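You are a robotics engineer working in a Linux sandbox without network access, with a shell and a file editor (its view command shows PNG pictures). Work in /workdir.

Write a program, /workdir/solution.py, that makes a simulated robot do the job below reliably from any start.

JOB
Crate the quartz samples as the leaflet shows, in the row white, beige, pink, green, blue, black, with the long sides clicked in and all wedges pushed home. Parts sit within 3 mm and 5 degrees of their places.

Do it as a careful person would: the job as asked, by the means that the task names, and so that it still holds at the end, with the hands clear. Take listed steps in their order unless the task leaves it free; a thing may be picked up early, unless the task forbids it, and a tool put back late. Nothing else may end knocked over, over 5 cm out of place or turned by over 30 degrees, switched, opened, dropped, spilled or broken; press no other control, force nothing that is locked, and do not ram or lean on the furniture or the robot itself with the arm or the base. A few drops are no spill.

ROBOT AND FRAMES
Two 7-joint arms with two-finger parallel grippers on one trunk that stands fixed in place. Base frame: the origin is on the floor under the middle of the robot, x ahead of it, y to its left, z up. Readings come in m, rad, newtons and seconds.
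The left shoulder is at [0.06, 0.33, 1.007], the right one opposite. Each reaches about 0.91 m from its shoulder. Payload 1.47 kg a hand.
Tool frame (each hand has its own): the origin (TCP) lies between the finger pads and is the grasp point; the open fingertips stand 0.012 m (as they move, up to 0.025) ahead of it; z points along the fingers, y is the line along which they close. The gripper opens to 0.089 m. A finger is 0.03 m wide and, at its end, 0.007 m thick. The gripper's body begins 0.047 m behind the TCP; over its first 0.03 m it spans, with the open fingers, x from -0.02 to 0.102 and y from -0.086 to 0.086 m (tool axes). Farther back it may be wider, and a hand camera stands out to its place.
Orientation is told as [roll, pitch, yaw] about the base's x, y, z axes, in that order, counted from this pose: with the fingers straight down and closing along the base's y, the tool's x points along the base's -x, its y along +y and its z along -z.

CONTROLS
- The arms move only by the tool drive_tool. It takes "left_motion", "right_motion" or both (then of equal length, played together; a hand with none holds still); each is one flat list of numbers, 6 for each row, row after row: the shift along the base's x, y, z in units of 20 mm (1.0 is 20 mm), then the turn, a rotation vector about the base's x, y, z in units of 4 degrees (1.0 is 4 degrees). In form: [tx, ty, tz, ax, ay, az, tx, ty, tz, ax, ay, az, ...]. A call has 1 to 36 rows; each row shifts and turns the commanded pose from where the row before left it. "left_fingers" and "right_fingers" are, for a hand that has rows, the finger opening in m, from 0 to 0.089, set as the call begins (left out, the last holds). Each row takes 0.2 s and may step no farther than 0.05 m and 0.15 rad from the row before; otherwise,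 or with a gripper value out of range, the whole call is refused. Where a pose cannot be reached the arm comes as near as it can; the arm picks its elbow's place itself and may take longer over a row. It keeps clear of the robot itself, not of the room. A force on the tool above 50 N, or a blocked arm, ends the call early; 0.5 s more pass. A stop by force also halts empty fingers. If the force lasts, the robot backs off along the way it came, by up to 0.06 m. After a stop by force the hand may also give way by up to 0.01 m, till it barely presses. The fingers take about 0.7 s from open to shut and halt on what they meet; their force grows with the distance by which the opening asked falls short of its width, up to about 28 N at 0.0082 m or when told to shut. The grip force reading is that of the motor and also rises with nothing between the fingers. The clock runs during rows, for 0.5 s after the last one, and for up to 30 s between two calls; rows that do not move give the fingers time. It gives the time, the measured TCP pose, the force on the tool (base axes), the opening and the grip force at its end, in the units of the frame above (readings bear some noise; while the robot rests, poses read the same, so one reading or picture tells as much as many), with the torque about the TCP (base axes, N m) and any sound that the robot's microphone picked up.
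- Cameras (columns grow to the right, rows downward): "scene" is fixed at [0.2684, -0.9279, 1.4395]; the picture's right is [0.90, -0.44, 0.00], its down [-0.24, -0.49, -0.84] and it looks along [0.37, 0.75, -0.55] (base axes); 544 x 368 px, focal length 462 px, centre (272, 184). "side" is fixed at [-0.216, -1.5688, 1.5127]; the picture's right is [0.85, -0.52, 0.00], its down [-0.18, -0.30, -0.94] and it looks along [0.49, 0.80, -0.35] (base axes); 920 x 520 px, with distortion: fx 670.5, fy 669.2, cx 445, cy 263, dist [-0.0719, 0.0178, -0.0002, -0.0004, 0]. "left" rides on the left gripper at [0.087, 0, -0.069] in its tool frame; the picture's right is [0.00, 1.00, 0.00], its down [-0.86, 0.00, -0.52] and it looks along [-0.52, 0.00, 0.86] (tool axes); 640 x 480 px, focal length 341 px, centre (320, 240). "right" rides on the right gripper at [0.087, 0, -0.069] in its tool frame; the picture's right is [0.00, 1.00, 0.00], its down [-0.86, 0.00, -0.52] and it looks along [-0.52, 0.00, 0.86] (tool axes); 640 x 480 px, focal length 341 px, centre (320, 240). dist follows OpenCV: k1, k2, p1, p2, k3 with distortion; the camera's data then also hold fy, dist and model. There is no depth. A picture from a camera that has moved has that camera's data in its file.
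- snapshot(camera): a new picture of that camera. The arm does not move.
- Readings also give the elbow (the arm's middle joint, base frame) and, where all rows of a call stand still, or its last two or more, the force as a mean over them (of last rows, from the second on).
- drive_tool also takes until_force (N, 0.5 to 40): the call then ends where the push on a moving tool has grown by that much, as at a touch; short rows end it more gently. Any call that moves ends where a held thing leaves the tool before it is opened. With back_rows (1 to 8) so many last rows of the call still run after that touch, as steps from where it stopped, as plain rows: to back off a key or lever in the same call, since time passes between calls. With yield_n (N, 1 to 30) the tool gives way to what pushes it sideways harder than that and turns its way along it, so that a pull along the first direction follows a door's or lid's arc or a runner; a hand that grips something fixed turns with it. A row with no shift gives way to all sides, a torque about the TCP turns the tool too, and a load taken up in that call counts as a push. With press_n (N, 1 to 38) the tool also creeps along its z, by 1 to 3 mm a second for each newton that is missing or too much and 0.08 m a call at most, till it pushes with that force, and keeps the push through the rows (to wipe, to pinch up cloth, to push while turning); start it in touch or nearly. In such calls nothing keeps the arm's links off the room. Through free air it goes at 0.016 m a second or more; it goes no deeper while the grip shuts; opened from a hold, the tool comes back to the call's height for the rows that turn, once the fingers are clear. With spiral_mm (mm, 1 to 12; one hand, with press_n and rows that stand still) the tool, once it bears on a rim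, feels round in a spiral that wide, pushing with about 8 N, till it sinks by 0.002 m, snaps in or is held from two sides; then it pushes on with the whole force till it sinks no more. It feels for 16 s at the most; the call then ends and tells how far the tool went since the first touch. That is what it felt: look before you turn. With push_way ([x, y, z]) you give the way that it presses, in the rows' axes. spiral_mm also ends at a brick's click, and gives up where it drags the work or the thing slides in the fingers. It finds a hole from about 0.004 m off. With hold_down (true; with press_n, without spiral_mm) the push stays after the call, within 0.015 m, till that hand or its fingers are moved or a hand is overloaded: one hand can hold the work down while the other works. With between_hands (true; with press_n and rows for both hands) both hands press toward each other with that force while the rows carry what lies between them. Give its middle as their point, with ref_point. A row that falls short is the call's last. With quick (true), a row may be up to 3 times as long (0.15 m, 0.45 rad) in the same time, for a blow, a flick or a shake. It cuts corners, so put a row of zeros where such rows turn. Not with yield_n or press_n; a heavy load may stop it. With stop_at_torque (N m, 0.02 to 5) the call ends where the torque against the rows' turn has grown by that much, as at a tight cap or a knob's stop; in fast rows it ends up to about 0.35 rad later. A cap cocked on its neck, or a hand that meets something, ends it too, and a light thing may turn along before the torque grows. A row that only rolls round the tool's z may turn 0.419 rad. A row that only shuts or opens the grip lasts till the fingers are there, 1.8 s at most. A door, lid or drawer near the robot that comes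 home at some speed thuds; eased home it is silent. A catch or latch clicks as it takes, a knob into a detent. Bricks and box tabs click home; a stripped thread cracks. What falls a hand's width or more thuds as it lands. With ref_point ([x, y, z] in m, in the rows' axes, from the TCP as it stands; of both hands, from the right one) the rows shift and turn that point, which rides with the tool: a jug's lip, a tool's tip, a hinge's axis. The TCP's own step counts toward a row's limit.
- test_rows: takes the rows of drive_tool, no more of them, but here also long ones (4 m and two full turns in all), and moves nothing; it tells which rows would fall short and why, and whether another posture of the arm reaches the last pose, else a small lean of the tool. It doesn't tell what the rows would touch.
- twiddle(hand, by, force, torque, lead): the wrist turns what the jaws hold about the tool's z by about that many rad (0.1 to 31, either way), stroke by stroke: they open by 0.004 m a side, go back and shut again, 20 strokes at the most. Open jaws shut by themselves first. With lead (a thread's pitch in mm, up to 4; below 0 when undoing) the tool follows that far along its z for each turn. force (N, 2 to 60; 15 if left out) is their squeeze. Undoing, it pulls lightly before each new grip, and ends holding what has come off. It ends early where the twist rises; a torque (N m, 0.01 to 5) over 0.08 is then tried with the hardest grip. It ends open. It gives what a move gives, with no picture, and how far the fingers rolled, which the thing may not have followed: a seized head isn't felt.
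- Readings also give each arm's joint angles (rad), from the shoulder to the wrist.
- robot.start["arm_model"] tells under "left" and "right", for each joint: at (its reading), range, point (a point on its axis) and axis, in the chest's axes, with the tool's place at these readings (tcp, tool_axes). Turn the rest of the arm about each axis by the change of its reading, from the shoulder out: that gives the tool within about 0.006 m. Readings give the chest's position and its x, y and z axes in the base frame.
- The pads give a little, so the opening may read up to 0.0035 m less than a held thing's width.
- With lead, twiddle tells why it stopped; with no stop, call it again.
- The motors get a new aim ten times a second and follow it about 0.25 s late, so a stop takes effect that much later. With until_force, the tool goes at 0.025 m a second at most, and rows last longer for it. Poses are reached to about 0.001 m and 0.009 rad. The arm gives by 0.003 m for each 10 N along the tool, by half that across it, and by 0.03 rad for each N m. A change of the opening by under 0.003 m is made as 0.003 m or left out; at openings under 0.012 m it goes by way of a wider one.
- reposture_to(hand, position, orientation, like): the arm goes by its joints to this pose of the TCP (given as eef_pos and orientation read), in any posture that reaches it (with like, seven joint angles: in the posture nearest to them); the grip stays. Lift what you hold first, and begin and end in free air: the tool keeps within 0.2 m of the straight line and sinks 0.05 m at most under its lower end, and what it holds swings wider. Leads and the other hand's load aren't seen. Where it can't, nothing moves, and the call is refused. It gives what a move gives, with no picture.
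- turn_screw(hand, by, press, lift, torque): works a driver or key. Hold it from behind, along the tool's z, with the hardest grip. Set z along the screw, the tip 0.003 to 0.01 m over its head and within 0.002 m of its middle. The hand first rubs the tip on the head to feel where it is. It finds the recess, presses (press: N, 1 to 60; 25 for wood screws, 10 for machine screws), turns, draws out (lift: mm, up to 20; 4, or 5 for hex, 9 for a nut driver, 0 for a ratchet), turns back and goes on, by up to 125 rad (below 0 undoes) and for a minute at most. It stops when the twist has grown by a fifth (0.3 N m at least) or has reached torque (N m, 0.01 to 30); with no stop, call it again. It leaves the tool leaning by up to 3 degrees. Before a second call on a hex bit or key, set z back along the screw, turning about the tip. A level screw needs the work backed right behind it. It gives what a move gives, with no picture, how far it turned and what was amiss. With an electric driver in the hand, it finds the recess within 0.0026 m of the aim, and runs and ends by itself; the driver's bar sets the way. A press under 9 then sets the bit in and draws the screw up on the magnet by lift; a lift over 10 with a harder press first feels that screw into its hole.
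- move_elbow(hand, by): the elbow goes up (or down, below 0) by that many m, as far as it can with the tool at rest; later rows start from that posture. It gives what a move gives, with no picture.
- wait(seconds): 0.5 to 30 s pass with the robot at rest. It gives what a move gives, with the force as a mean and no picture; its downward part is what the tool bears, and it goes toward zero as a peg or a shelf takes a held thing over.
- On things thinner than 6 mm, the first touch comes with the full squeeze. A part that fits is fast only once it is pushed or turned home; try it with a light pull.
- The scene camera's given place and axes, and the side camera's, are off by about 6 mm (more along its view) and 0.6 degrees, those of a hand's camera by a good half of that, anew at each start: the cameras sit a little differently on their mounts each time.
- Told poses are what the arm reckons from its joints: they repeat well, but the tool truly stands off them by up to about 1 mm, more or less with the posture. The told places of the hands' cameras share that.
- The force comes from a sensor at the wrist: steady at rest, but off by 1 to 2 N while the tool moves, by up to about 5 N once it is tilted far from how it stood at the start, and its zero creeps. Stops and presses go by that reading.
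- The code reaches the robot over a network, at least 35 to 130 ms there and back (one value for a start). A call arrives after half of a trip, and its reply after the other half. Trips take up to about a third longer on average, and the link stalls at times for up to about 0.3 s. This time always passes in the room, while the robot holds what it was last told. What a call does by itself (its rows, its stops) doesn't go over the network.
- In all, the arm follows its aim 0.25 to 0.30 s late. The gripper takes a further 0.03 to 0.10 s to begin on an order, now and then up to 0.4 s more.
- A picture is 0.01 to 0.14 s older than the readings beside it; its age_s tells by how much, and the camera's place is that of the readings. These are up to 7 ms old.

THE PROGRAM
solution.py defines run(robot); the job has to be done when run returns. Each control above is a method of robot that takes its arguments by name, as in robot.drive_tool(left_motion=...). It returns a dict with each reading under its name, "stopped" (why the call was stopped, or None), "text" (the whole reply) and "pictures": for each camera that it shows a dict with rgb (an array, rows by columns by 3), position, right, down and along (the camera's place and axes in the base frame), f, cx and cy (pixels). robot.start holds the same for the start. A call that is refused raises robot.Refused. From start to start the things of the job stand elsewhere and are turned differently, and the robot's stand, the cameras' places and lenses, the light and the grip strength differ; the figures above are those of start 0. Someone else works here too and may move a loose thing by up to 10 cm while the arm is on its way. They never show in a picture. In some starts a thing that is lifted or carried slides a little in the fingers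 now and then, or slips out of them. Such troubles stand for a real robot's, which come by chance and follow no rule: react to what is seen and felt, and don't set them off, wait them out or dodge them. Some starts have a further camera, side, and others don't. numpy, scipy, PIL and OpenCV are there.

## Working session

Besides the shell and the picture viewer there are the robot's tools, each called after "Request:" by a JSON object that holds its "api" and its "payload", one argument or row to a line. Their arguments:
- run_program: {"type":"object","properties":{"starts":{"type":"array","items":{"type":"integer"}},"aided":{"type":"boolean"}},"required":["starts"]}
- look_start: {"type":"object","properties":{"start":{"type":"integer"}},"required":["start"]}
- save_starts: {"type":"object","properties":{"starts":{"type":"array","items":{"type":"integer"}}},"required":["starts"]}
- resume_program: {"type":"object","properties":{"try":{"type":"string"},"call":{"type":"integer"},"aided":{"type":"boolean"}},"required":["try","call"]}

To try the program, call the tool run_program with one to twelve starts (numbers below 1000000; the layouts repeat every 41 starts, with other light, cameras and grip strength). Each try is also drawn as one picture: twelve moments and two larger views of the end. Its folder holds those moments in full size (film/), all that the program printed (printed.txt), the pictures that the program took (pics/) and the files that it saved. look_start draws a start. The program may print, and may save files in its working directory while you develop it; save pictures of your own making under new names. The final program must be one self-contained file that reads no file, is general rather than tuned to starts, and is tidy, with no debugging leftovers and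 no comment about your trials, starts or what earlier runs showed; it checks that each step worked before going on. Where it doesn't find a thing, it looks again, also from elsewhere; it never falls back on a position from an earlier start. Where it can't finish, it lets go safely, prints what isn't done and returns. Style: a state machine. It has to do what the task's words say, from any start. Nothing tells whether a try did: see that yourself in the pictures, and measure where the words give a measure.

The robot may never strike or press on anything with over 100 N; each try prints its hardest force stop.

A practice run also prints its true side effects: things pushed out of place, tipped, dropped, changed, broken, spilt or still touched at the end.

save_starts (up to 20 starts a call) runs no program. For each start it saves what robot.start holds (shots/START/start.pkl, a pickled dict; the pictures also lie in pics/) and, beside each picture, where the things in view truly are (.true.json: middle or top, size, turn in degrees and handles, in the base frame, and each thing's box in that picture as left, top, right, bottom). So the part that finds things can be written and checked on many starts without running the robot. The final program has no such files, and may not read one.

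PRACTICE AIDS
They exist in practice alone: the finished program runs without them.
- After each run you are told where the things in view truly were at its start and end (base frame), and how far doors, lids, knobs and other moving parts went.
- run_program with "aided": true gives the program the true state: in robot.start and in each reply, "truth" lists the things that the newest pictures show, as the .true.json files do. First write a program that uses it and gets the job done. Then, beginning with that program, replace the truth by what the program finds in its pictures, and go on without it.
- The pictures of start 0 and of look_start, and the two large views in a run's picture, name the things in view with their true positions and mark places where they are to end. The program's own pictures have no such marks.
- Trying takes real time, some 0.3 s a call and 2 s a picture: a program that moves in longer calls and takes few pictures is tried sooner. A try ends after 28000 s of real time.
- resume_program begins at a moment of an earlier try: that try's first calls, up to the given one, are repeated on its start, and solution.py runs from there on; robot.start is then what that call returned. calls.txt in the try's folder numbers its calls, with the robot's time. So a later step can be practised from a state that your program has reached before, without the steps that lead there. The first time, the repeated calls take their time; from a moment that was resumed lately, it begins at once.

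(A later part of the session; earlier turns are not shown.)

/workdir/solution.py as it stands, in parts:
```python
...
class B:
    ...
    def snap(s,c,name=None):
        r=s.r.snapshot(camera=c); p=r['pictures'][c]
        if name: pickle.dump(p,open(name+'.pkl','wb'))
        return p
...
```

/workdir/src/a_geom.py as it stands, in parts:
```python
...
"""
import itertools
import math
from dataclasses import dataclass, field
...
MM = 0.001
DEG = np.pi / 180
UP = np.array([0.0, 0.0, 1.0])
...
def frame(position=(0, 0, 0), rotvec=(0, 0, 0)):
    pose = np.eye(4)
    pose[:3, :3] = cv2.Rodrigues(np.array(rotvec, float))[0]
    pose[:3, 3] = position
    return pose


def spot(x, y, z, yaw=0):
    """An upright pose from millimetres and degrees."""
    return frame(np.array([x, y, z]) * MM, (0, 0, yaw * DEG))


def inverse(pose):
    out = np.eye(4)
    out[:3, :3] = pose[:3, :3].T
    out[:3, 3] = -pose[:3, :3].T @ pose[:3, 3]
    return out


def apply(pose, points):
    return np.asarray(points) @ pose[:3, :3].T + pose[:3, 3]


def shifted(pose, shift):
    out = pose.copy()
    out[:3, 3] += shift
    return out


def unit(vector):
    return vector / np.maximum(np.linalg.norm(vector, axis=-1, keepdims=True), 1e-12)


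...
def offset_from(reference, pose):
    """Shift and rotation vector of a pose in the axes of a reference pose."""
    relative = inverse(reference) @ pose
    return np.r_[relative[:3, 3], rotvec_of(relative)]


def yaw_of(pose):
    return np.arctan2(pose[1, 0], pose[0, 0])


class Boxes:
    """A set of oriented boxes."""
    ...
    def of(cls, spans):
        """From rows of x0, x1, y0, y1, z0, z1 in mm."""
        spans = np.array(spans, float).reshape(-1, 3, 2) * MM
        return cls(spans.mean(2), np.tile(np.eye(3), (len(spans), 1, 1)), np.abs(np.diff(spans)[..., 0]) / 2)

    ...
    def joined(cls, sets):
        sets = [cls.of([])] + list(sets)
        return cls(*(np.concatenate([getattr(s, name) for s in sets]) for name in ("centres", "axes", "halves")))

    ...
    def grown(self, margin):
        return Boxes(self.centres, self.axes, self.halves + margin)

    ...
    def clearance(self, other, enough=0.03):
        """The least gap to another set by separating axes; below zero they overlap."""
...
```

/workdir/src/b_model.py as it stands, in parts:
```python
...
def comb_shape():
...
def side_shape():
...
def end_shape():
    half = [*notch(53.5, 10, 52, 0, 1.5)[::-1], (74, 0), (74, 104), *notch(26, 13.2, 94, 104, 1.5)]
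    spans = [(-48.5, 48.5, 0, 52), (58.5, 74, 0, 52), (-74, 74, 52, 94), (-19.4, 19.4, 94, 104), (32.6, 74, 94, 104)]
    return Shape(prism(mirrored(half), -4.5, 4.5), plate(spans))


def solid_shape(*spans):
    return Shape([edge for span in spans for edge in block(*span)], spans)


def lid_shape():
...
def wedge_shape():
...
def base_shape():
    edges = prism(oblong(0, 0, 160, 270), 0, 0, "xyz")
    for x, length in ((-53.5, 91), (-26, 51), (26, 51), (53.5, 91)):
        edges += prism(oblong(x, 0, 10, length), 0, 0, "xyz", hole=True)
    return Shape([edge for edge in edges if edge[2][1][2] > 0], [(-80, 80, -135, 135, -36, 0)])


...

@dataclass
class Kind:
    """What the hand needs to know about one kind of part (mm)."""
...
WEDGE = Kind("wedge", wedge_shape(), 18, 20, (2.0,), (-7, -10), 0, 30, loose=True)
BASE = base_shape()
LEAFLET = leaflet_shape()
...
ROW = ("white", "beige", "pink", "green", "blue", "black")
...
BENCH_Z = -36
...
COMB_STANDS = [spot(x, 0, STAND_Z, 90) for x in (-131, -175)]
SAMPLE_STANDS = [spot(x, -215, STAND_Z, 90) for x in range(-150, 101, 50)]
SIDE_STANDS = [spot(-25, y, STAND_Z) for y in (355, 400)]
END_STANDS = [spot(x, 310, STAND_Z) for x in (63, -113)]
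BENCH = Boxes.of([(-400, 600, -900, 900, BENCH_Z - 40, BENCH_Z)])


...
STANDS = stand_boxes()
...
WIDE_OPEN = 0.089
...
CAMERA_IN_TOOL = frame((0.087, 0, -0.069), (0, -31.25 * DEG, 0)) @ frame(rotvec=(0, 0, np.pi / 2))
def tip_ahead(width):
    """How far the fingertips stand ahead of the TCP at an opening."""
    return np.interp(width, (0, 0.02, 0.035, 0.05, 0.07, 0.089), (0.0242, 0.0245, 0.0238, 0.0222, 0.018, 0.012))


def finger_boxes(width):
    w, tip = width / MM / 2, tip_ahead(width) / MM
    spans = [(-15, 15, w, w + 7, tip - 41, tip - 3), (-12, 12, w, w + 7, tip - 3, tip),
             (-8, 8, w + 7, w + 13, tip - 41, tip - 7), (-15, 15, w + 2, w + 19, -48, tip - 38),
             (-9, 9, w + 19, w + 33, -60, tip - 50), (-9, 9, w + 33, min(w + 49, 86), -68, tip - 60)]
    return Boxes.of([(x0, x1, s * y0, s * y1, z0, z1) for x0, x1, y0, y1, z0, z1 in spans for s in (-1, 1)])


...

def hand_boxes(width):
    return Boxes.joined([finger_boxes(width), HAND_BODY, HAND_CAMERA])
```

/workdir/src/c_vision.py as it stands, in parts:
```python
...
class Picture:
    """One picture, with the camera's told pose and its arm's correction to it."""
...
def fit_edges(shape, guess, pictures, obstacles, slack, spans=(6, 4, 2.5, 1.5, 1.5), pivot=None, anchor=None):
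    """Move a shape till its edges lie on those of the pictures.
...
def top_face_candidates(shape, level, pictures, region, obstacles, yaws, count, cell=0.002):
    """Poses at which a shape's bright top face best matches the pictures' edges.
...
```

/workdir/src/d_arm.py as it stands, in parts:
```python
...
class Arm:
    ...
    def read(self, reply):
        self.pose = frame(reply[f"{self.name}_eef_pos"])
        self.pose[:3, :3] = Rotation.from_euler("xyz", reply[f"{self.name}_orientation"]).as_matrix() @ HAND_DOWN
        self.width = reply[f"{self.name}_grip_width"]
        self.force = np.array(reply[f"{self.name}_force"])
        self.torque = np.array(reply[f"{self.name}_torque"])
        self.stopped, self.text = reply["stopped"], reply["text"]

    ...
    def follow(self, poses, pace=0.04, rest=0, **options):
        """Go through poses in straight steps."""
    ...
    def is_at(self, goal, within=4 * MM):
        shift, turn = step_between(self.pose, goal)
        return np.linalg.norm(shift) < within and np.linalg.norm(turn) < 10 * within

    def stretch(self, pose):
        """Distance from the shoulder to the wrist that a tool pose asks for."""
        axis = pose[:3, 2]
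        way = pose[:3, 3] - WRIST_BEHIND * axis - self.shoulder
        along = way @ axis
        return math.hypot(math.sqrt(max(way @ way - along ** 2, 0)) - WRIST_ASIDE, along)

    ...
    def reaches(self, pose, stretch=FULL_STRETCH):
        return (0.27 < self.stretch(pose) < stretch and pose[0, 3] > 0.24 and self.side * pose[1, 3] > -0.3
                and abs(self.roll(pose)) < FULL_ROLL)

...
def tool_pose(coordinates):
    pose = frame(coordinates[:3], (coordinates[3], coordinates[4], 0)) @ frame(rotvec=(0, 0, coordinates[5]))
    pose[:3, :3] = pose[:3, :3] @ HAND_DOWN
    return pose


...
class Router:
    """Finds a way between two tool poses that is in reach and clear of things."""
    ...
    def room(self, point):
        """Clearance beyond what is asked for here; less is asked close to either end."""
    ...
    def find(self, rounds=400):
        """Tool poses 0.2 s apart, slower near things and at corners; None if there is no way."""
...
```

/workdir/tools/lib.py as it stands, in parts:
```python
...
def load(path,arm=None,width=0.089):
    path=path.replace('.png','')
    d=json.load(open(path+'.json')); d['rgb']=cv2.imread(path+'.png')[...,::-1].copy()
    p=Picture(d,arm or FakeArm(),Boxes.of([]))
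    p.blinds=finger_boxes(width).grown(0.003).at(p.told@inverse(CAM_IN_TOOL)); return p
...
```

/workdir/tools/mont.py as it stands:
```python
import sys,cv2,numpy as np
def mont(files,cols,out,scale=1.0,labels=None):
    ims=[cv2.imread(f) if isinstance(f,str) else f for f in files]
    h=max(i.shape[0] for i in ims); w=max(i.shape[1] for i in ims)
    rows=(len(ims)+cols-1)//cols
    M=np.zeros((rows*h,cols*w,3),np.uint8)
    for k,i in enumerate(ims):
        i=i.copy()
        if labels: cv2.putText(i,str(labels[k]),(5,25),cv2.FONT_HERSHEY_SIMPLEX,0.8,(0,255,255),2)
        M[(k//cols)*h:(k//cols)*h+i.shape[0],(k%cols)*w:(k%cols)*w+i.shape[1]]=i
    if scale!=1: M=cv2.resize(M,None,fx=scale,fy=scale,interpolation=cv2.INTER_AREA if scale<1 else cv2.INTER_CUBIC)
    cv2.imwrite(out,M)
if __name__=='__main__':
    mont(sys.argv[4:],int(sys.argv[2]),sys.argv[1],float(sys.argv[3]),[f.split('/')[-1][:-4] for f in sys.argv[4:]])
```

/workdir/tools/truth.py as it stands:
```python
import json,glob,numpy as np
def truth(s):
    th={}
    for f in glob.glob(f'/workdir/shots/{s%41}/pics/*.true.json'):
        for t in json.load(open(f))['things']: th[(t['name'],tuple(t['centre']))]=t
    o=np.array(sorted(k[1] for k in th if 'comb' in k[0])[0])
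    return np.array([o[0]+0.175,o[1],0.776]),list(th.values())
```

```bash
cd /workdir; ls src; python3 - <<'E'
exec(open('/workdir/tools/lib.py').read())
for s in range(40):
    P,th=truth(s)
    out=[]
    for t in th:
        if any(k in t['name'] for k in('wedge','batten','lid')):
            c=np.array(t['centre']); r=min(np.hypot(c[0]-0.06,c[1]-y) for y in(.33,-.33))
            out.append(f"{[k for k in('wedge','batten','lid') if k in t['name']][0][0]}({(c[0]-P[0])*1000:.0f},{(c[1]-P[1])*1000:.0f},{t['yaw']:.0f}|{r:.2f})")
    print(s,P[:2],*sorted(out))
print(th[0])
E
```

```text
a_geom.py
b_model.py
c_vision.py
d_arm.py
0 [ 0.675 -0.03 ] b(-18,190,-7|0.62) b(20,264,-2|0.64) l(41,-423,109|0.67) w(-168,154,173|0.49) w(188,62,137|0.86) w(27,516,31|0.66)
1 [0.625 0.02 ] b(162,161,67|0.74) b(25,490,164|0.62) l(-12,-416,-177|0.56) w(-123,185,-8|0.46) w(-215,-57,178|0.46) w(32,209,60|0.61)
2 [ 0.575 -0.03 ] b(119,193,0|0.66) b(59,249,5|0.58) l(-16,-436,65|0.52) w(-132,206,-148|0.41) w(124,-59,16|0.68) w(130,47,-67|0.72)
3 [0.625 0.02 ] b(162,57,-88|0.77) b(19,210,-25|0.59) l(-28,-457,137|0.55) w(-131,145,14|0.46) w(-208,-63,-9|0.46) w(100,479,-68|0.69)
4 [0.625 0.12 ] b(-6,248,-1|0.56) b(164,113,-102|0.74) l(44,-433,160|0.61) w(-102,184,64|0.46) w(-185,163,84|0.38) w(-30,461,-112|0.59)
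5 [0.575 0.07 ] b(-18,203,180|0.50) b(227,164,71|0.75) l(-52,-393,175|0.46) w(-201,143,-171|0.34) w(-5,475,-49|0.55) w(139,113,-180|0.67)
6 [0.625 0.12 ] b(124,110,80|0.70) b(32,257,-1|0.60) l(-7,-446,72|0.56) w(-102,462,73|0.53) w(-128,179,-47|0.44) w(-181,236,1|0.38)
7 [0.575 0.02 ] b(204,66,-63|0.76) b(3,505,20|0.55) l(43,-405,28|0.56) w(-106,209,-63|0.42) w(-209,-31,177|0.44) w(51,187,106|0.58)
8 [0.525 0.02 ] b(23,181,-178|0.50) b(50,229,1|0.52) l(-31,-419,35|0.44) w(-133,239,-87|0.34) w(-150,127,-89|0.36) w(-164,185,-4|0.33)
9 [ 0.575 -0.03 ] b(148,102,-82|0.71) b(48,473,173|0.57) l(-10,-453,-118|0.53) w(-149,149,88|0.42) w(-159,489,167|0.38) w(84,177,-172|0.63)
10 [0.625 0.12 ] b(190,62,58|0.77) b(68,249,-6|0.63) l(3,-455,116|0.57) w(-100,183,-29|0.47) w(-14,184,-78|0.55) w(-158,162,-11|0.41)
11 [0.625 0.12 ] b(21,215,-1|0.59) b(37,253,-1|0.60) l(-51,-416,26|0.52) w(-139,131,88|0.43) w(-188,194,153|0.38) w(138,76,75|0.72)
12 [ 0.625 -0.03 ] b(219,108,-66|0.82) b(26,266,0|0.60) l(18,-397,-166|0.59) w(-182,201,-2|0.41) w(24,178,83|0.62) w(47,436,-85|0.62)
13 [0.575 0.07 ] b(16,238,9|0.53) b(23,172,175|0.55) l(-45,-429,31|0.47) w(-140,244,121|0.38) w(-152,148,13|0.38) w(-214,263,-1|0.30)
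14 [ 0.675 -0.08 ] b(-11,474,165|0.61) b(122,104,-89|0.80) l(-42,-455,-124|0.61) w(-161,171,39|0.51) w(-65,180,22|0.60) w(18,241,-111|0.66)
15 [0.525 0.07 ] b(140,161,-2|0.61) b(32,265,4|0.50) l(-22,-430,-92|0.44) w(-118,164,-174|0.36) w(136,-109,147|0.67) w(159,-1,113|0.68)
16 [ 0.625 -0.08 ] b(-65,245,-2|0.53) b(144,117,-110|0.77) l(-19,-433,25|0.58) w(-117,141,-30|0.52) w(-204,131,84|0.46) w(36,514,-83|0.61)
17 [ 0.625 -0.08 ] b(43,253,-4|0.63) b(59,182,-2|0.66) l(-17,-459,127|0.59) w(-117,151,175|0.52) w(-163,238,-97|0.44) w(188,108,55|0.81)
18 [0.675 0.07 ] b(11,167,-177|0.63) l(46,-453,39|0.66) w(-160,-356,-8|0.46) w(-177,141,4|0.45) w(-35,224,113|0.58) w(140,-55,4|0.82)
19 [ 0.675 -0.031] b(-44,241,3|0.58) b(201,86,-32|0.86) l(-29,-468,-9|0.61) w(-13,189,-115|0.63) w(-99,183,128|0.55) w(66,189,-89|0.70)
20 [0.625 0.12 ] b(16,188,169|0.58) b(42,258,-6|0.61) l(-33,-446,176|0.53) w(-169,145,-4|0.40) w(-184,258,11|0.38) w(170,-6,169|0.77)
21 [ 0.625 -0.03 ] b(168,131,-62|0.77) b(35,255,0|0.61) l(-72,-389,17|0.50) w(-194,198,164|0.40) w(-65,201,-132|0.52) w(34,179,129|0.63)
22 [0.525 0.02 ] b(22,232,-4|0.49) b(93,164,0|0.58) l(-24,-455,-31|0.45) w(-139,-141,86|0.39) w(-166,167,136|0.33) w(-96,495,137|0.41)
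23 [0.575 0.02 ] b(-35,262,3|0.48) b(63,209,9|0.59) l(-45,-411,7|0.47) w(-223,117,2|0.35) w(-3,479,118|0.54) w(-91,205,-40|0.44)
24 [ 0.625 -0.08 ] b(197,90,59|0.83) b(81,261,1|0.66) l(9,-433,138|0.60) w(-103,221,-132|0.50) w(-194,190,130|0.43) w(-45,186,6|0.57)
25 [0.575 0.07 ] b(140,461,-4|0.69) b(215,20,54|0.77) l(-8,-443,109|0.51) w(-197,216,174|0.32) w(-35,479,146|0.53) w(-51,231,24|0.46)
26 [0.675 0.02 ] b(132,252,-6|0.75) b(35,210,0|0.66) l(-28,-438,-64|0.59) w(-142,144,120|0.50) w(-167,241,-177|0.45) w(-207,182,176|0.43)
27 [0.675 0.02 ] b(35,210,0|0.66) b(96,254,-3|0.71) l(39,-426,-13|0.66) w(-140,249,-74|0.48) w(-141,130,-73|0.51) w(157,117,65|0.80)
28 [0.575 0.07 ] b(-67,244,3|0.45) b(168,135,-112|0.69) l(-34,-437,129|0.48) w(-158,158,140|0.37) w(-221,-44,7|0.42) w(25,183,83|0.55)
29 [ 0.675 -0.03 ] b(116,261,9|0.74) b(135,200,179|0.77) l(-25,-392,9|0.60) w(-129,-130,-80|0.51) w(-166,142,-19|0.50) w(211,67,-133|0.88)
30 [0.675 0.02 ] b(-39,186,-11|0.59) b(15,504,-144|0.66) l(-37,-453,-10|0.59) w(-188,248,-170|0.43) w(-201,158,-29|0.44) w(-80,260,159|0.54)
31 [ 0.525 -0.03 ] b(34,257,-4|0.51) b(76,466,-176|0.55) l(-61,-417,-164|0.42) w(-135,149,-139|0.39) w(-179,242,18|0.31) w(34,184,30|0.53)
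32 [0.675 0.02 ] b(14,187,-9|0.64) b(150,21,-83|0.82) l(-26,-428,-13|0.59) w(-155,164,-101|0.48) w(-210,99,178|0.46) w(-37,494,-114|0.61)
33 [ 0.675 -0.08 ] b(-219,140,86|0.48) b(-33,258,-2|0.60) l(-38,-438,-111|0.61) w(-127,183,-127|0.54) w(139,169,47|0.79) w(64,479,8|0.68)
34 [0.675 0.12 ] b(-1,245,0|0.61) b(130,22,-79|0.77) l(-40,-427,-162|0.58) w(-155,231,139|0.46) w(-67,468,-91|0.61) w(45,168,78|0.66)
35 [ 0.575 -0.08 ] b(-77,219,7|0.48) b(77,475,165|0.60) l(14,-461,-139|0.57) w(-146,164,63|0.44) w(-210,28,5|0.41) w(133,122,-93|0.71)
36 [ 0.575 -0.03 ] b(107,181,12|0.65) b(63,254,174|0.59) l(28,-465,9|0.57) w(-135,166,104|0.43) w(-142,243,149|0.39) w(-236,9,15|0.42)
37 [0.575 0.12 ] b(161,264,176|0.68) b(44,201,-6|0.56) l(-51,-407,-18|0.47) w(-134,139,-122|0.39) w(-153,198,-60|0.36) w(-206,-42,175|0.40)
38 [ 0.675 -0.03 ] b(103,269,2|0.72) b(174,205,15|0.80) l(-51,-451,163|0.58) w(-149,252,-42|0.48) w(-173,188,-51|0.47) w(185,45,-39|0.86)
39 [0.525 0.02 ] b(45,263,4|0.51) b(85,202,12|0.56) l(-45,-430,-3|0.43) w(-141,172,175|0.35) w(-141,229,80|0.33) w(139,42,-24|0.66)
{'name': 'notched comb', 'centre': [0.35, 0.02, 0.766], 'size': [0.196, 0.009, 0.041], 'yaw': -90.0, 'tilt': 0, 'foot_top_z': [0.746, 0.787]}
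```

```bash
cd /workdir; cat > src/e_scene.py <<'E'
# --------------------------------------------------------------------------
# What is where
# --------------------------------------------------------------------------

@dataclass(eq=False)
class Part:
    kind: Kind
    pose: np.ndarray
    colour: str = ""
    seated: bool = False

    @property
    def boxes(self):
        return self.kind.shape.boxes.at(self.pose)

    @property
    def middle(self):
        return apply(self.pose, self.kind.shape.middle)


@dataclass(eq=False)
class Seat:
    kind: Kind
    place: np.ndarray      # from the middle of the base's top
    colour: str = ""
    part: Part = None

    def __str__(self):
        x, y = self.place[:2, 3]
        where = ["far"] * int(x > 0) + ["near"] * int(x < 0) + ["left"] * int(y > 0) + ["right"] * int(y < 0)
        return " ".join(([self.colour] if self.colour else where) + [self.kind.name])


def leaflet_steps():
    """The seats, in the leaflet's order."""
    return ([Seat(COMB, spot(x, 0, -11, 90)) for x in (26, -26)]
            + [Seat(SAMPLE, spot(0, 82.5 - 33 * k, 8), colour) for k, colour in enumerate(ROW)]
            + [Seat(SIDE, spot(x, 0, -11, 90)) for x in (53.5, -53.5)]
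            + [Seat(END, spot(0, y, 0)) for y in (-104.5, 104.5)]
            + [Seat(BATTEN, spot(x, 0, 89, 90)) for x in (26, -26)]
            + [Seat(LID, spot(0, 0, 104, 90))]
            + [Seat(WEDGE, spot(x, y, 113, yaw)) for x, yaw in ((70, 180), (-70, 0)) for y in (-55, 55)])


class Scene:
    """The base's pose, the leaflet's, and the parts that are known."""

    def __init__(self):
        self.station = None
        self.leaflet = None
        self.parts = []
        self.surveyed = False

    def at(self, x, y, z):
        return apply(self.station, np.array([x, y, z]) * MM)

    def fixtures(self):
        sets = [boxes.at(self.station) for boxes in (BENCH, BASE.boxes, STANDS)]
        if self.leaflet is not None:
            sets.append(LEAFLET.boxes.at(self.leaflet))
        return Boxes.joined(sets)

    def solids(self, *without):
        return Boxes.joined([self.fixtures()] + [part.boxes for part in self.parts if part not in without])

    def obstacles(self, *without):
        """What the hands keep clear of; before the survey, all the room that things might take."""
        if self.surveyed:
            return self.solids(*without)
        return UNSURVEYED.at(self.station)


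def viewpoints(arm, target, distances, stretch=0.62):
    """Tool poses in reach from which the camera has the target in the clear part of its picture."""
    way = target - arm.shoulder
    bearing = math.atan2(way[1], way[0])
    turn = frame(rotvec=(0, 0, bearing))[:3, :3]
    poses = []
    for roll, outward, aside in itertools.product(range(-144, 145, 36), (-20, 0, 12, 24, 36, 50), (0, -22, 22)):
        lean = turn @ np.array([aside, -outward, 0]) * DEG
        pose = tool_pose(np.r_[0, 0, 0, lean[:2], bearing + np.pi + roll * DEG])
        for distance in distances:
            view = shifted(pose, target - apply(pose @ CAMERA_IN_TOOL, distance * unit(np.array([0, -0.22, 1]))))
            if arm.reaches(view, stretch):
                poses.append(view)
    return poses


def slope_of_view(pose, target):
    """Angle of the camera's line of sight from the vertical."""
    return math.acos(unit((pose @ CAMERA_IN_TOOL)[:3, 3] - target)[2])


E
cat > src/f_plan.py <<'E'
# --------------------------------------------------------------------------
# Planning a grasp
# --------------------------------------------------------------------------

HALF_TURN = spot(0, 0, 0, 180)


@dataclass
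class Grip:
    pose: np.ndarray       # of the tool, in the part's frame
    width: float
    cost: float


def grip_pose(point, closing, tilt, floor, width):
    """The tool over a point, tilted about the closing line, its lowest corner at the floor's height."""
    approach = frame(rotvec=tilt * closing)[:3, :3] @ -UP
    beyond = (point[2] - floor - 0.013 * abs(math.sin(tilt))) / math.cos(tilt)
    pose = frame(point + approach * (beyond - tip_ahead(width)))
    pose[:3, :3] = np.array([np.cross(closing, approach), closing, approach]).T
    return pose


@functools.cache
def upright_grips(kind):
    """Grips on an upright part's two faces, by which it can go into its seat."""
    grips = []
    for (along, top, floor, cost), tilt, side in itertools.product(kind.holds, kind.tilts, (1, -1)):
        point = np.array([along, 0, (top + floor) / 2]) * MM
        for sign in {1, -1} if tilt else {1}:
            pose = grip_pose(point, np.array([0.0, side, 0]), sign * tilt * DEG, floor * MM, kind.thickness * MM)
            if hand_boxes(kind.thickness * MM + 2 * MM).at(pose).clearance(kind.shape.boxes) > 0.9 * MM:
                grips.append(Grip(pose, kind.thickness * MM, cost + (tilt / 25) ** 2))
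    return grips


@dataclass
class Plan:
    arm: Arm
    part: Part
    grip: Grip
    opening: float         # of the fingers as they come down
    before: np.ndarray     # tool poses from which the hand comes in,
    pick: np.ndarray       # at which it shuts,
    lifted: np.ndarray     # and at which the part is free
    goal: np.ndarray       # the part's pose at the end
    entry: np.ndarray      # from there to where it waits before it goes in
    cost: float


def strain(arm, pose):
    """How awkward a tool pose is for the arm; infinite if it is out of reach."""
    if not arm.reaches(pose):
        return np.inf
    return (max(arm.stretch(pose) - 0.58, 0) / 0.04) ** 2 + (max(abs(arm.roll(pose)) / DEG - 115, 0) / 40) ** 2


def least_gap(arm, hand, start, end, obstacles):
    """The least clearance of the hand while it shifts from one pose to another."""
    shift = end[:3, 3] - start[:3, 3]
    shares = np.linspace(0, 1, int(np.linalg.norm(shift) / 0.015) + 2)
    return min(arm.boxes(shifted(start, share * shift), hand).clearance(obstacles, 0.01) for share in shares)


def way_out(arm, pose, width, obstacles, lengths=(0.06, 0.04)):
    """The best straight way for an open hand to leave a pose, and its clearance."""
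    best = (None, -np.inf)
    for length, way in itertools.product(lengths, (-pose[:3, 2], UP)):
        out = shifted(pose, length * way)
        if arm.reaches(out):
            gap = least_gap(arm, hand_boxes(width), pose, out, obstacles)
            if gap > best[1] + MM:
                best = (out, gap)
    return best


def tightness(gap):
    return np.inf if gap < 0.4 * MM else 2 * max(1 - gap / 0.004, 0) ** 2


def pick_option(arm, part, grip, lean, obstacles):
    """Opening, poses and cost of taking a part by a grip; None if the hand has no room."""
    pivot = frame((0, 0, 8 * MM))
    pick = part.pose @ pivot @ frame(rotvec=(lean * DEG, 0, 0)) @ inverse(pivot) @ grip.pose
    if part.kind.loose:
        pick = shifted(pick, abs(lean) * 0.3 * MM * UP)
    lift = (part.kind.drawn_out + 6) * MM * (UP if part.kind.loose else (pick @ inverse(grip.pose))[:3, 2])
    lifted = shifted(pick, lift)
    cost = strain(arm, pick) + strain(arm, lifted) / 2 + abs(lean)
    return None if cost == np.inf else (pick, lifted, cost)


def plan_move(scene, arms, part, goals, entry, grips, leans=(0,), obstacles=None):
    """The easiest way to take a part to one of the goals, or None."""
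    obstacles = scene.obstacles(part) if obstacles is None else obstacles
    options = []
    for arm, grip in itertools.product(arms, grips):
        puts = [(strain(arm, goal @ grip.pose) + strain(arm, shifted(goal, entry) @ grip.pose) / 2, goal) for goal in goals]
        for lean in leans if min(cost for cost, _ in puts) < np.inf else ():
            option = pick_option(arm, part, grip, lean, obstacles)
            if option:
                options += [(grip.cost + option[2] + cost, arm, grip, option, goal) for cost, goal in puts if cost < np.inf]
    best = None
    for cost, arm, grip, (pick, lifted, _), goal in sorted(options, key=lambda option: option[0]):
        if best and cost >= best.cost:
            break
        place = goal @ grip.pose
        cost += tightness(least_gap(arm, hand_boxes(grip.width), place, shifted(place, entry), obstacles))
        if cost < np.inf:
            cost += tightness(way_out(arm, place, grip.width + 0.005, obstacles)[1]) / 2
        if cost == np.inf:
            continue
        for extra, penalty in ((0.024, 0), (0.016, 0.1), (0.01, 0.4), (0.006, 1)):
            opening = min(grip.width + extra, WIDE_OPEN)
            before, gap = way_out(arm, pick, opening, obstacles)
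            total = cost + penalty + tightness(gap)
            if total < (best.cost if best else np.inf):
                best = Plan(arm, part, grip, opening, before, pick, lifted, goal, entry, total)
    return best


def seat_goals(scene, seat):
    """The poses in which a part may sit in a seat, and the way from them to where it waits."""
    pose = scene.station @ seat.place
    if seat.kind is WEDGE:
        return [pose], pose[:3, :3] @ np.array([-seat.kind.sunk_in - 4, 0, 1.5]) * MM
    return [pose, pose @ HALF_TURN], (seat.kind.sunk_in + 5) * MM * UP


def plan_seating(scene, arms, part, seat, obstacles=None):
    goals, entry = seat_goals(scene, seat)
    return plan_move(scene, arms, part, goals, entry, upright_grips(part.kind), part.kind.leans, obstacles)


E
python3 - <<'E'
s=open('/workdir/src/b_model.py').read()
a=s.index('@dataclass\nclass Kind'); b=s.index('BASE = base_shape()')
s=s[:a]+'''@dataclass(eq=False)
class Kind:
    """What the hand needs to know about one kind of part (mm and degrees)."""
    name: str
    shape: Shape
    thickness: float       # between the fingers
    holds: list            # place along the part, top and floor of the fingers' hold, and its cost
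    tilts: tuple           # of the hand about the closing line
    leans: tuple           # by which the fingers may tip the part as they shut
    drawn_out: float       # lift that frees it from its stand
    sunk_in: float         # travel from meeting its seat to sitting in it
    loose: bool = False    # it lies on the bench, not in a stand


def holds(top, floors, places, cost=0.0):
    return [(side * along, top, floor, cost + 0.4 * k + 0.3 * n) for k, floor in enumerate(floors)
            for n, along in enumerate(places) for side in ({1, -1} if along else {1})]


TILTS = (0, 8, 16, 24, 32, 40, 48)
COMB = Kind("comb", comb_shape(), 9, holds(41, (17, 21), (0,)) + holds(41, (17,), (33,), 1.5), TILTS, (0,), 16, 11)
SAMPLE = Kind("sample", solid_shape((-45, 45, -6, 6, 0, 80)), 12, holds(80, (52, 60), (0, 10, 20)), TILTS,
              (0, 2, -2, 3.5, -3.5), 22, 22)
SIDE = Kind("long side", side_shape(), 9, holds(115, (100.5,), (0, 10)) + holds(140, (104, 112), (55,), 2), TILTS, (0,), 22, 11)
END = Kind("end", end_shape(), 9, holds(104, (80, 89.5), (0,)), TILTS, (0,), 22, 104)
BATTEN = Kind("batten", solid_shape((-113, 113, -6, 6, 5, 15), (-98, 98, -5, 5, 0, 5)), 12, holds(15, (2.5,), (0, 14, 28)),
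              TILTS[:5], (0,), 0, 15, loose=True)
LID = Kind("lid", lid_shape(), 17, holds(27, (11,), (0, 12)), TILTS, (0,), 0, 31, loose=True)
WEDGE = Kind("wedge", wedge_shape(), 18, [(-7, 20, 2, 0), (-10, 20, 2, 0.5), (-13, 20, 2, 1.5)], TILTS[:5], (0,), 0, 30, loose=True)
'''+s[b:]
s=s.replace("BENCH = Boxes.of([(-400, 600, -900, 900, BENCH_Z - 40, BENCH_Z)])\n","BENCH = Boxes.of([(-400, 600, -900, 900, BENCH_Z - 40, BENCH_Z), (400, 600, -900, 900, BENCH_Z, 600)])\nUNSURVEYED = Boxes.of([(-300, 600, -900, 900, BENCH_Z, 130), (210, 600, -600, 160, 130, 250)])\n")
s=s.replace("def hand_boxes(width):","@functools.lru_cache(64)\ndef hand_boxes(width):")
open('/workdir/src/b_model.py','w').write(s)
s=open('/workdir/src/a_geom.py').read()
s=s.replace("import itertools\n","import functools\nimport itertools\n")
open('/workdir/src/a_geom.py','w').write(s)
E
cat >> tools/lib.py <<'E'
def robot_of(s):
    class R: start=pickle.load(open(f'/workdir/shots/{s}/start.pkl','rb'))
    return R
def part_from_truth(t):
    c=np.array(t['centre']); n=t['name']; yaw=t['yaw']*DEG
    if 'wedge' in n:
        p=frame(c,(0,0,yaw+np.pi/2))@frame((-0.015,0,-0.010)); return Part(WEDGE,p)
    if 'batten' in n: return Part(BATTEN,frame(c,(0,0,yaw))@frame((0,0,-0.0075)))
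    if 'lid' in n: return Part(LID,frame(c,(0,0,yaw))@frame((0,0,-0.0135)))
def true_scene(s):
    P,th=truth(s); sc=Scene(); sc.station=frame(P); sc.surveyed=True
    for k,st in((COMB,COMB_STANDS),(SIDE,SIDE_STANDS),(END,END_STANDS)): sc.parts+=[Part(k,sc.station@x) for x in st]
    sc.parts+=[Part(SAMPLE,sc.station@x,c) for x,c in zip(SAMPLE_STANDS,'beige green black white blue pink'.split())]
    for t in th:
        p=part_from_truth(t)
        if p: p.pose[2,3]=0.74; sc.parts.append(p)
    return sc
E
cat > tools/t2.py <<'E'
exec(open('/workdir/tools/lib.py').read())
def desc(pl):
    g=pl.grip.pose; z=g[:3,2]
    return f"{pl.arm.name[0]}{np.degrees(np.arctan2(z[0],-z[2])):.0f}/{pl.cost:.1f}"
for s in map(int,sys.argv[1:]):
    sc=true_scene(s); R=robot_of(s); arms=[Arm(R,n) for n in('left','right')]; out=[]; t=time.time()
    for seat in leaflet_steps():
        cands=[p for p in sc.parts if p.kind is seat.kind and p.colour==seat.colour and not p.seated]
        if not cands: continue
        plans=[pl for p in cands for pl in [plan_seating(sc,arms,p,seat)] if pl]
        if plans:
            pl=min(plans,key=lambda p:p.cost); p=pl.part; o=desc(pl)
            hand=Boxes.joined([hand_boxes(pl.grip.width),p.kind.shape.boxes.at(inverse(pl.grip.pose))])
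            t1=time.time(); w=Router(pl.arm,hand,sc.obstacles(p),pl.lifted,shifted(pl.goal,pl.entry)@pl.grip.pose).find()
            if w is None: o+='!ROUTE'
            elif time.time()-t1>1: o+=f'({time.time()-t1:.0f}s)'
        else: p=cands[0]; o='NONE'
        out.append(seat.kind.name[:2]+':'+o); p.pose=sc.station@seat.place; p.seated=True
    print(s,sc.station[:2,3],*out,f'{time.time()-t:.0f}s',flush=True)
E
python3 tools/t2.py 8 0 14 34 29 19 32
```

```text
8 [0.525 0.02 ] co:l0/0.1 co:l0/0.1 sa:r0/0.0 sa:l0/0.0 sa:r0/0.0 sa:l0/0.0 sa:r0/0.0 sa:r0/0.0 lo:l8/0.5 lo:l-8/0.5 en:l0/0.7 en:l0/0.7 ba:l0/0.5 ba:l0/0.5 li:r0/0.0 we:r0/1.3 we:l8/0.6 we:r8/0.3 10s
0 [ 0.675 -0.03 ] co:r16/1.1 co:r0/0.1 sa:r-16/0.7 sa:r-16/0.4 sa:r16/4.8 sa:r-8/0.1 sa:r8/0.3 sa:r0/0.0 lo:l32/5.2 lo:l8/0.6 en:l32/2.9 en:l8/0.9 ba:l24/3.2 ba:l16/1.2 li:r-16/0.8 we:r-24/3.2 we:l-24/4.1 we:NONE 6s
14 [ 0.675 -0.08 ] co:r16/0.6 co:r0/0.1 sa:r-16/0.4 sa:r8/0.1 sa:r8/4.6 sa:r-8/0.1 sa:r0/0.2 sa:r0/0.0 lo:l40/6.4 lo:l16/1.0 en:r32/2.5 en:l16/1.1 ba:l-32/4.8 ba:NONE li:r-8/0.4 we:r-16/2.3 we:NONE we:NONE 6s
34 [0.675 0.12 ] co:l-8/0.3 co:l0/0.1 sa:l-32/2.2 sa:l0/0.0 sa:r32/7.0 sa:l-8/0.1 sa:r24/1.4 sa:r16/0.5 lo:l24/2.2 lo:l8/0.5 en:l16/1.1 en:l0/0.7 ba:l16/1.0 ba:NONE li:r-40/3.3 we:l-24/3.3 we:NONE we:NONE 6s
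29 [ 0.675 -0.03 ] co:r16/1.1 co:r0/0.1 sa:r-16/0.7 sa:r-16/0.4 sa:r16/4.9 sa:r-8/0.1 sa:r8/0.3 sa:r0/0.0 lo:l32/5.3 lo:l8/0.6 en:l32/2.9 en:l8/0.9 ba:l24/3.1 ba:l-24/1.5 li:r16/0.8 we:NONE we:l-24/4.1 we:l24/0.9 7s
19 [ 0.675 -0.031] co:r16/1.1 co:r0/0.1 sa:r-16/0.6 sa:r-16/0.4 sa:r16/4.8 sa:r-8/0.1 sa:r8/0.3 sa:r0/0.0 lo:l32/5.2 lo:l8/0.6 en:l32/2.9 en:l8/0.9 ba:l24/3.1 ba:NONE li:r16/0.8 we:r-24/3.4 we:NONE we:l16/0.5 6s
32 [0.675 0.02 ] co:l-24/1.3 co:l-8/0.2 sa:r24/1.3 sa:l-16/0.4 sa:r16/5.2 sa:r-16/0.4 sa:r8/0.5 sa:r-8/0.1 lo:l32/3.7 lo:l8/0.5 en:l24/2.0 en:l8/0.8 ba:l24/2.0 ba:NONE li:r24/1.4 we:r-24/3.8 we:l-24/4.3 we:l8/0.3 6s
```

```bash
cd /workdir; cat > src/h_job.py <<'E'
# --------------------------------------------------------------------------
# The job
# --------------------------------------------------------------------------

class Trouble(Exception):
    """A step did not work."""


class Job:
    def __init__(self, robot):
        self.robot = robot
        self.arms = [Arm(robot, "left"), Arm(robot, "right")]
        self.scene = Scene()
        self.seats = leaflet_steps()
        self.seat = self.plan = None

    def note(self, *words):
        print(*words)

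    def other(self, arm):
        return self.arms[self.arms[0] is arm]

    def picture(self, arm, data):
        blinds = [finger_boxes(arm.width).grown(2 * MM).at(arm.pose), self.other(arm).boxes()]
        return Picture(data, arm, Boxes.joined(blinds))

    def look(self, arm):
        return self.picture(arm, self.robot.snapshot(camera=arm.name)["pictures"][arm.name])

    def obstacles(self, arm):
        return Boxes.joined([self.scene.obstacles(arm.held), self.other(arm).boxes().grown(0.02)])

    def route(self, arm, goal, fingers=None, rounds=400):
        hand = [hand_boxes(round(width, 3)) for width in {arm.width, arm.width if fingers is None else fingers}]
        if arm.held:
            hand.append(arm.held.kind.shape.boxes.at(inverse(arm.grasp)))
        return Router(arm, Boxes.joined(hand), self.obstacles(arm), arm.pose, goal).find(rounds)

    def travel(self, arm, goal, fingers=None):
        poses = self.route(arm, goal, fingers)
        if poses is None:
            raise Trouble("no free way")
        if not arm.follow(poses, fingers=fingers):
            raise Trouble(f"stopped on the way: {arm.stopped}")
        if not arm.is_at(goal, 6 * MM):
            raise Trouble("the arm fell short")

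    def park(self, arm):
        goal = tool_pose([0.36, arm.side * 0.56, 1.1, 0, -0.3, np.pi])
        if not arm.is_at(goal, 0.03):
            self.travel(arm, goal, WIDE_OPEN)

    def find_base(self):
        pictures = [self.picture(arm, self.robot.start["pictures"][arm.name]) for arm in self.arms]
        nothing = Boxes.of([])
        fits = []
        for picture in pictures:
            for _, guess in top_face_candidates(BASE, 0, [picture], (0.3, 0.95, -0.4, 0.4, 0.776), nothing,
                                                np.arange(-12, 12.1, 2) * DEG, 2):
                fits.append(fit_edges(BASE, guess, [picture], nothing, (10, 10, 5, 0, 0, 3)))
        self.scene.station = max(fits, key=lambda fit: fit.share * fit.count).pose

    def calibrate(self, arm):
        target = self.scene.at(0, 0, 0)
        obstacles = self.obstacles(arm)
        views = [view for view in viewpoints(arm, target, (0.23, 0.29)) if slope_of_view(view, target) < 42 * DEG
                 and arm.boxes(view, hand_boxes(WIDE_OPEN)).clearance(obstacles) > 0.01]
        chosen = [min(views, key=lambda view: slope_of_view(view, target) + abs(arm.roll(view)))]
        for _ in range(4):
            chosen.append(max(views, key=lambda view: min(np.linalg.norm(view[:3, :3] - c[:3, :3]) for c in chosen)))
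        pictures = []
        for view in sorted(chosen, key=lambda view: arm.roll(view) * np.sign(-arm.roll(arm.pose))):
            self.travel(arm, view, WIDE_OPEN)
            pictures.append(self.look(arm))
        arm.station = calibrate(arm, pictures, self.scene.station, Boxes.of([]))
        self.scene.station = arm.station
        return pictures

    def survey(self, arm, spots):
        pictures = []
        for x, y in spots:
            target = self.scene.at(x, y, BENCH_Z)
            obstacles = self.obstacles(arm)
            views = sorted(viewpoints(arm, target, (0.36, 0.42)),
                           key=lambda view: slope_of_view(view, target) + 0.3 * abs(arm.roll(view)))
            view = next(view for view in views if arm.boxes(view, hand_boxes(WIDE_OPEN)).clearance(obstacles) > 0.01)
            self.travel(arm, view, WIDE_OPEN)
            pictures.append(self.look(arm))
        return pictures

E
cat > src/z_exp1.py <<'E'
import pickle, time
np.set_printoptions(precision=4, suppress=True, linewidth=160)
def run(robot):
    t=time.time()
    job = Job(robot)
    job.find_base()
    print('base', job.scene.station[:3,3])
    left,right=job.arms
    job.park(right)
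    job.calibrate(left)
    job.survey(left,[(-140,130),(130,130),(110,420),(-130,420)])
    job.park(left)
    job.calibrate(right)
    job.survey(right,[(-140,-130),(130,-130),(60,-420),(-130,-420)])
    job.park(right)
    for a in job.arms: print(a.name, offset_from(np.eye(4),a.mount)*1000, a.station[:3,3]*1000, yaw_of(a.station)/DEG)
    pickle.dump({a.name:(a.mount,a.station) for a in job.arms},open('cal.pkl','wb'))
    print('time',time.time()-t)
E
cat > tools/build.sh <<'E'
#!/bin/bash
# usage: build.sh [tail]
cd /workdir; cat src/[a-x]_*.py ${1:+src/$1.py} > solution.py; python3 -c "import ast;ast.parse(open('/workdir/solution.py').read())"; wc -l solution.py
E
chmod +x tools/build.sh; tools/build.sh z_exp1
```

```text
1130 solution.py
```

Request:
{"api": "run_program", "payload": {
  "starts": [8,29],
  "aided": true
}}

```text
start 8: the program ran to its end; ended at 78 s after 39 calls; force stops 0; side effects: none; picture: runs/007_start8/film.png
truly, at the start (base frame, m): notched comb middle [0.35, 0.02, 0.766], turned -90.0 degrees; short crate end middle [0.412, 0.33, 0.798], turned 0.0 degrees; padded batten middle [0.575, 0.249, 0.747], turned 1.0 degrees; notched comb middle [0.394, 0.02, 0.766], turned -90.0 degrees; short crate end middle [0.588, 0.33, 0.798], turned 0.0 degrees; padded batten middle [0.548, 0.201, 0.747], turned -178.0 degrees; white quartz sample middle [0.525, -0.195, 0.786], turned -90.0 degrees; beige quartz sample middle [0.375, -0.195, 0.786], turned -90.0 degrees; pink quartz sample middle [0.625, -0.195, 0.786], turned -90.0 degrees; green quartz sample middle [0.425, -0.195, 0.786], turned -90.0 degrees; blue quartz sample middle [0.575, -0.195, 0.786], turned -90.0 degrees; black quartz sample middle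 [0.475, -0.195, 0.786], turned -90.0 degrees; slotted crate lid middle [0.494, -0.399, 0.753], turned 35.0 degrees; red crate wedge middle [0.392, 0.259, 0.75], turned -87.0 degrees; red crate wedge middle [0.375, 0.147, 0.75], turned -89.0 degrees; red crate wedge middle [0.361, 0.205, 0.75], turned -4.0 degrees
truly, at the end (base frame, m): notched comb middle [0.35, 0.02, 0.766], turned -90.0 degrees; short crate end middle [0.412, 0.33, 0.798], turned 0.0 degrees; padded batten middle [0.575, 0.249, 0.747], turned 1.0 degrees; notched comb middle [0.394, 0.02, 0.766], turned -90.0 degrees; short crate end middle [0.588, 0.33, 0.798], turned 0.0 degrees; padded batten middle [0.548, 0.201, 0.747], turned -178.0 degrees; white quartz sample middle [0.525, -0.195, 0.786], turned -90.0 degrees; beige quartz sample middle [0.375, -0.195, 0.786], turned -90.0 degrees; pink quartz sample middle [0.625, -0.195, 0.786], turned -90.0 degrees; green quartz sample middle [0.425, -0.195, 0.786], turned -90.0 degrees; blue quartz sample middle [0.575, -0.195, 0.786], turned -90.0 degrees; black quartz sample middle [0.475, -0.195, 0.786], turned -90.0 degrees; slotted crate lid middle [0.494, -0.399, 0.753], turned 35.0 degrees; red crate wedge middle [0.392, 0.259, 0.75], turned -87.0 degrees; red crate wedge middle [0.375, 0.147, 0.75], turned -89.0 degrees; red crate wedge middle [0.361, 0.205, 0.75], turned -4.0 degrees
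base [0.5224 0.0203 0.7768]
left [-1.8977  0.2548  1.7071 -4.1083 -0.3618  6.2063] [524.0038  18.6619 776.0855] -0.022721762685797776
right [ 1.8875  0.8989 -8.358   4.8983  4.6399 -6.3253] [525.1417  19.2428 775.623 ] -0.011278221596770464
time 66.63672494888306

start 29: the program ran to its end; ended at 74 s after 39 calls; force stops 0; side effects: none; picture: runs/007_start29/film.png
truly, at the start (base frame, m): notched comb middle [0.5, -0.03, 0.766], turned -90.0 degrees; short crate end middle [0.562, 0.28, 0.798], turned 0.0 degrees; padded batten middle [0.81, 0.17, 0.747], turned 179.0 degrees; notched comb middle [0.544, -0.03, 0.766], turned -90.0 degrees; short crate end middle [0.738, 0.28, 0.798], turned 0.0 degrees; padded batten middle [0.791, 0.231, 0.747], turned 9.0 degrees; white quartz sample middle [0.675, -0.245, 0.786], turned -90.0 degrees; beige quartz sample middle [0.525, -0.245, 0.786], turned -90.0 degrees; pink quartz sample middle [0.775, -0.245, 0.786], turned -90.0 degrees; green quartz sample middle [0.575, -0.245, 0.786], turned -90.0 degrees; blue quartz sample middle [0.725, -0.245, 0.786], turned -90.0 degrees; black quartz sample middle [0.625, -0.245, 0.786], turned -90.0 degrees; slotted crate lid middle [0.65, -0.422, 0.753], turned 9.0 degrees; red crate wedge middle [0.886, 0.037, 0.75], turned -133.0 degrees; red crate wedge middle [0.509, 0.112, 0.75], turned -19.0 degrees; red crate wedge middle [0.546, -0.16, 0.75], turned -80.0 degrees
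truly, at the end (base frame, m): notched comb middle [0.5, -0.03, 0.766], turned -90.0 degrees; short crate end middle [0.562, 0.28, 0.798], turned 0.0 degrees; padded batten middle [0.81, 0.17, 0.747], turned 179.0 degrees; notched comb middle [0.544, -0.03, 0.766], turned -90.0 degrees; short crate end middle [0.738, 0.28, 0.798], turned 0.0 degrees; padded batten middle [0.791, 0.231, 0.747], turned 9.0 degrees; white quartz sample middle [0.675, -0.245, 0.786], turned -90.0 degrees; beige quartz sample middle [0.525, -0.245, 0.786], turned -90.0 degrees; pink quartz sample middle [0.775, -0.245, 0.786], turned -90.0 degrees; green quartz sample middle [0.575, -0.245, 0.786], turned -90.0 degrees; blue quartz sample middle [0.725, -0.245, 0.786], turned -90.0 degrees; black quartz sample middle [0.625, -0.245, 0.786], turned -90.0 degrees; slotted crate lid middle [0.65, -0.422, 0.753], turned 9.0 degrees; red crate wedge middle [0.886, 0.037, 0.75], turned -133.0 degrees; red crate wedge middle [0.509, 0.112, 0.75], turned -19.0 degrees; red crate wedge middle [0.546, -0.16, 0.75], turned -80.0 degrees
base [ 0.6798 -0.0288  0.7714]
left [ 0.5051 -0.3442 -6.0303  1.5492 -2.5737  4.7778] [675.7531 -29.5272 776.1967] 0.03895546400339246
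right [-5.2347 -1.5227  1.1997 -0.6652  7.6688 -5.3175] [674.9001 -30.3136 776.6273] -0.06838509987038824
time 63.12509536743164
```

```bash
cd /workdir; python3 tools/mont.py view/m.png 5 0.6 $(ls runs/007_start29/pics/*_{left,right}.png | grep -v 000_ | sort)
```

```text
(no output)
```

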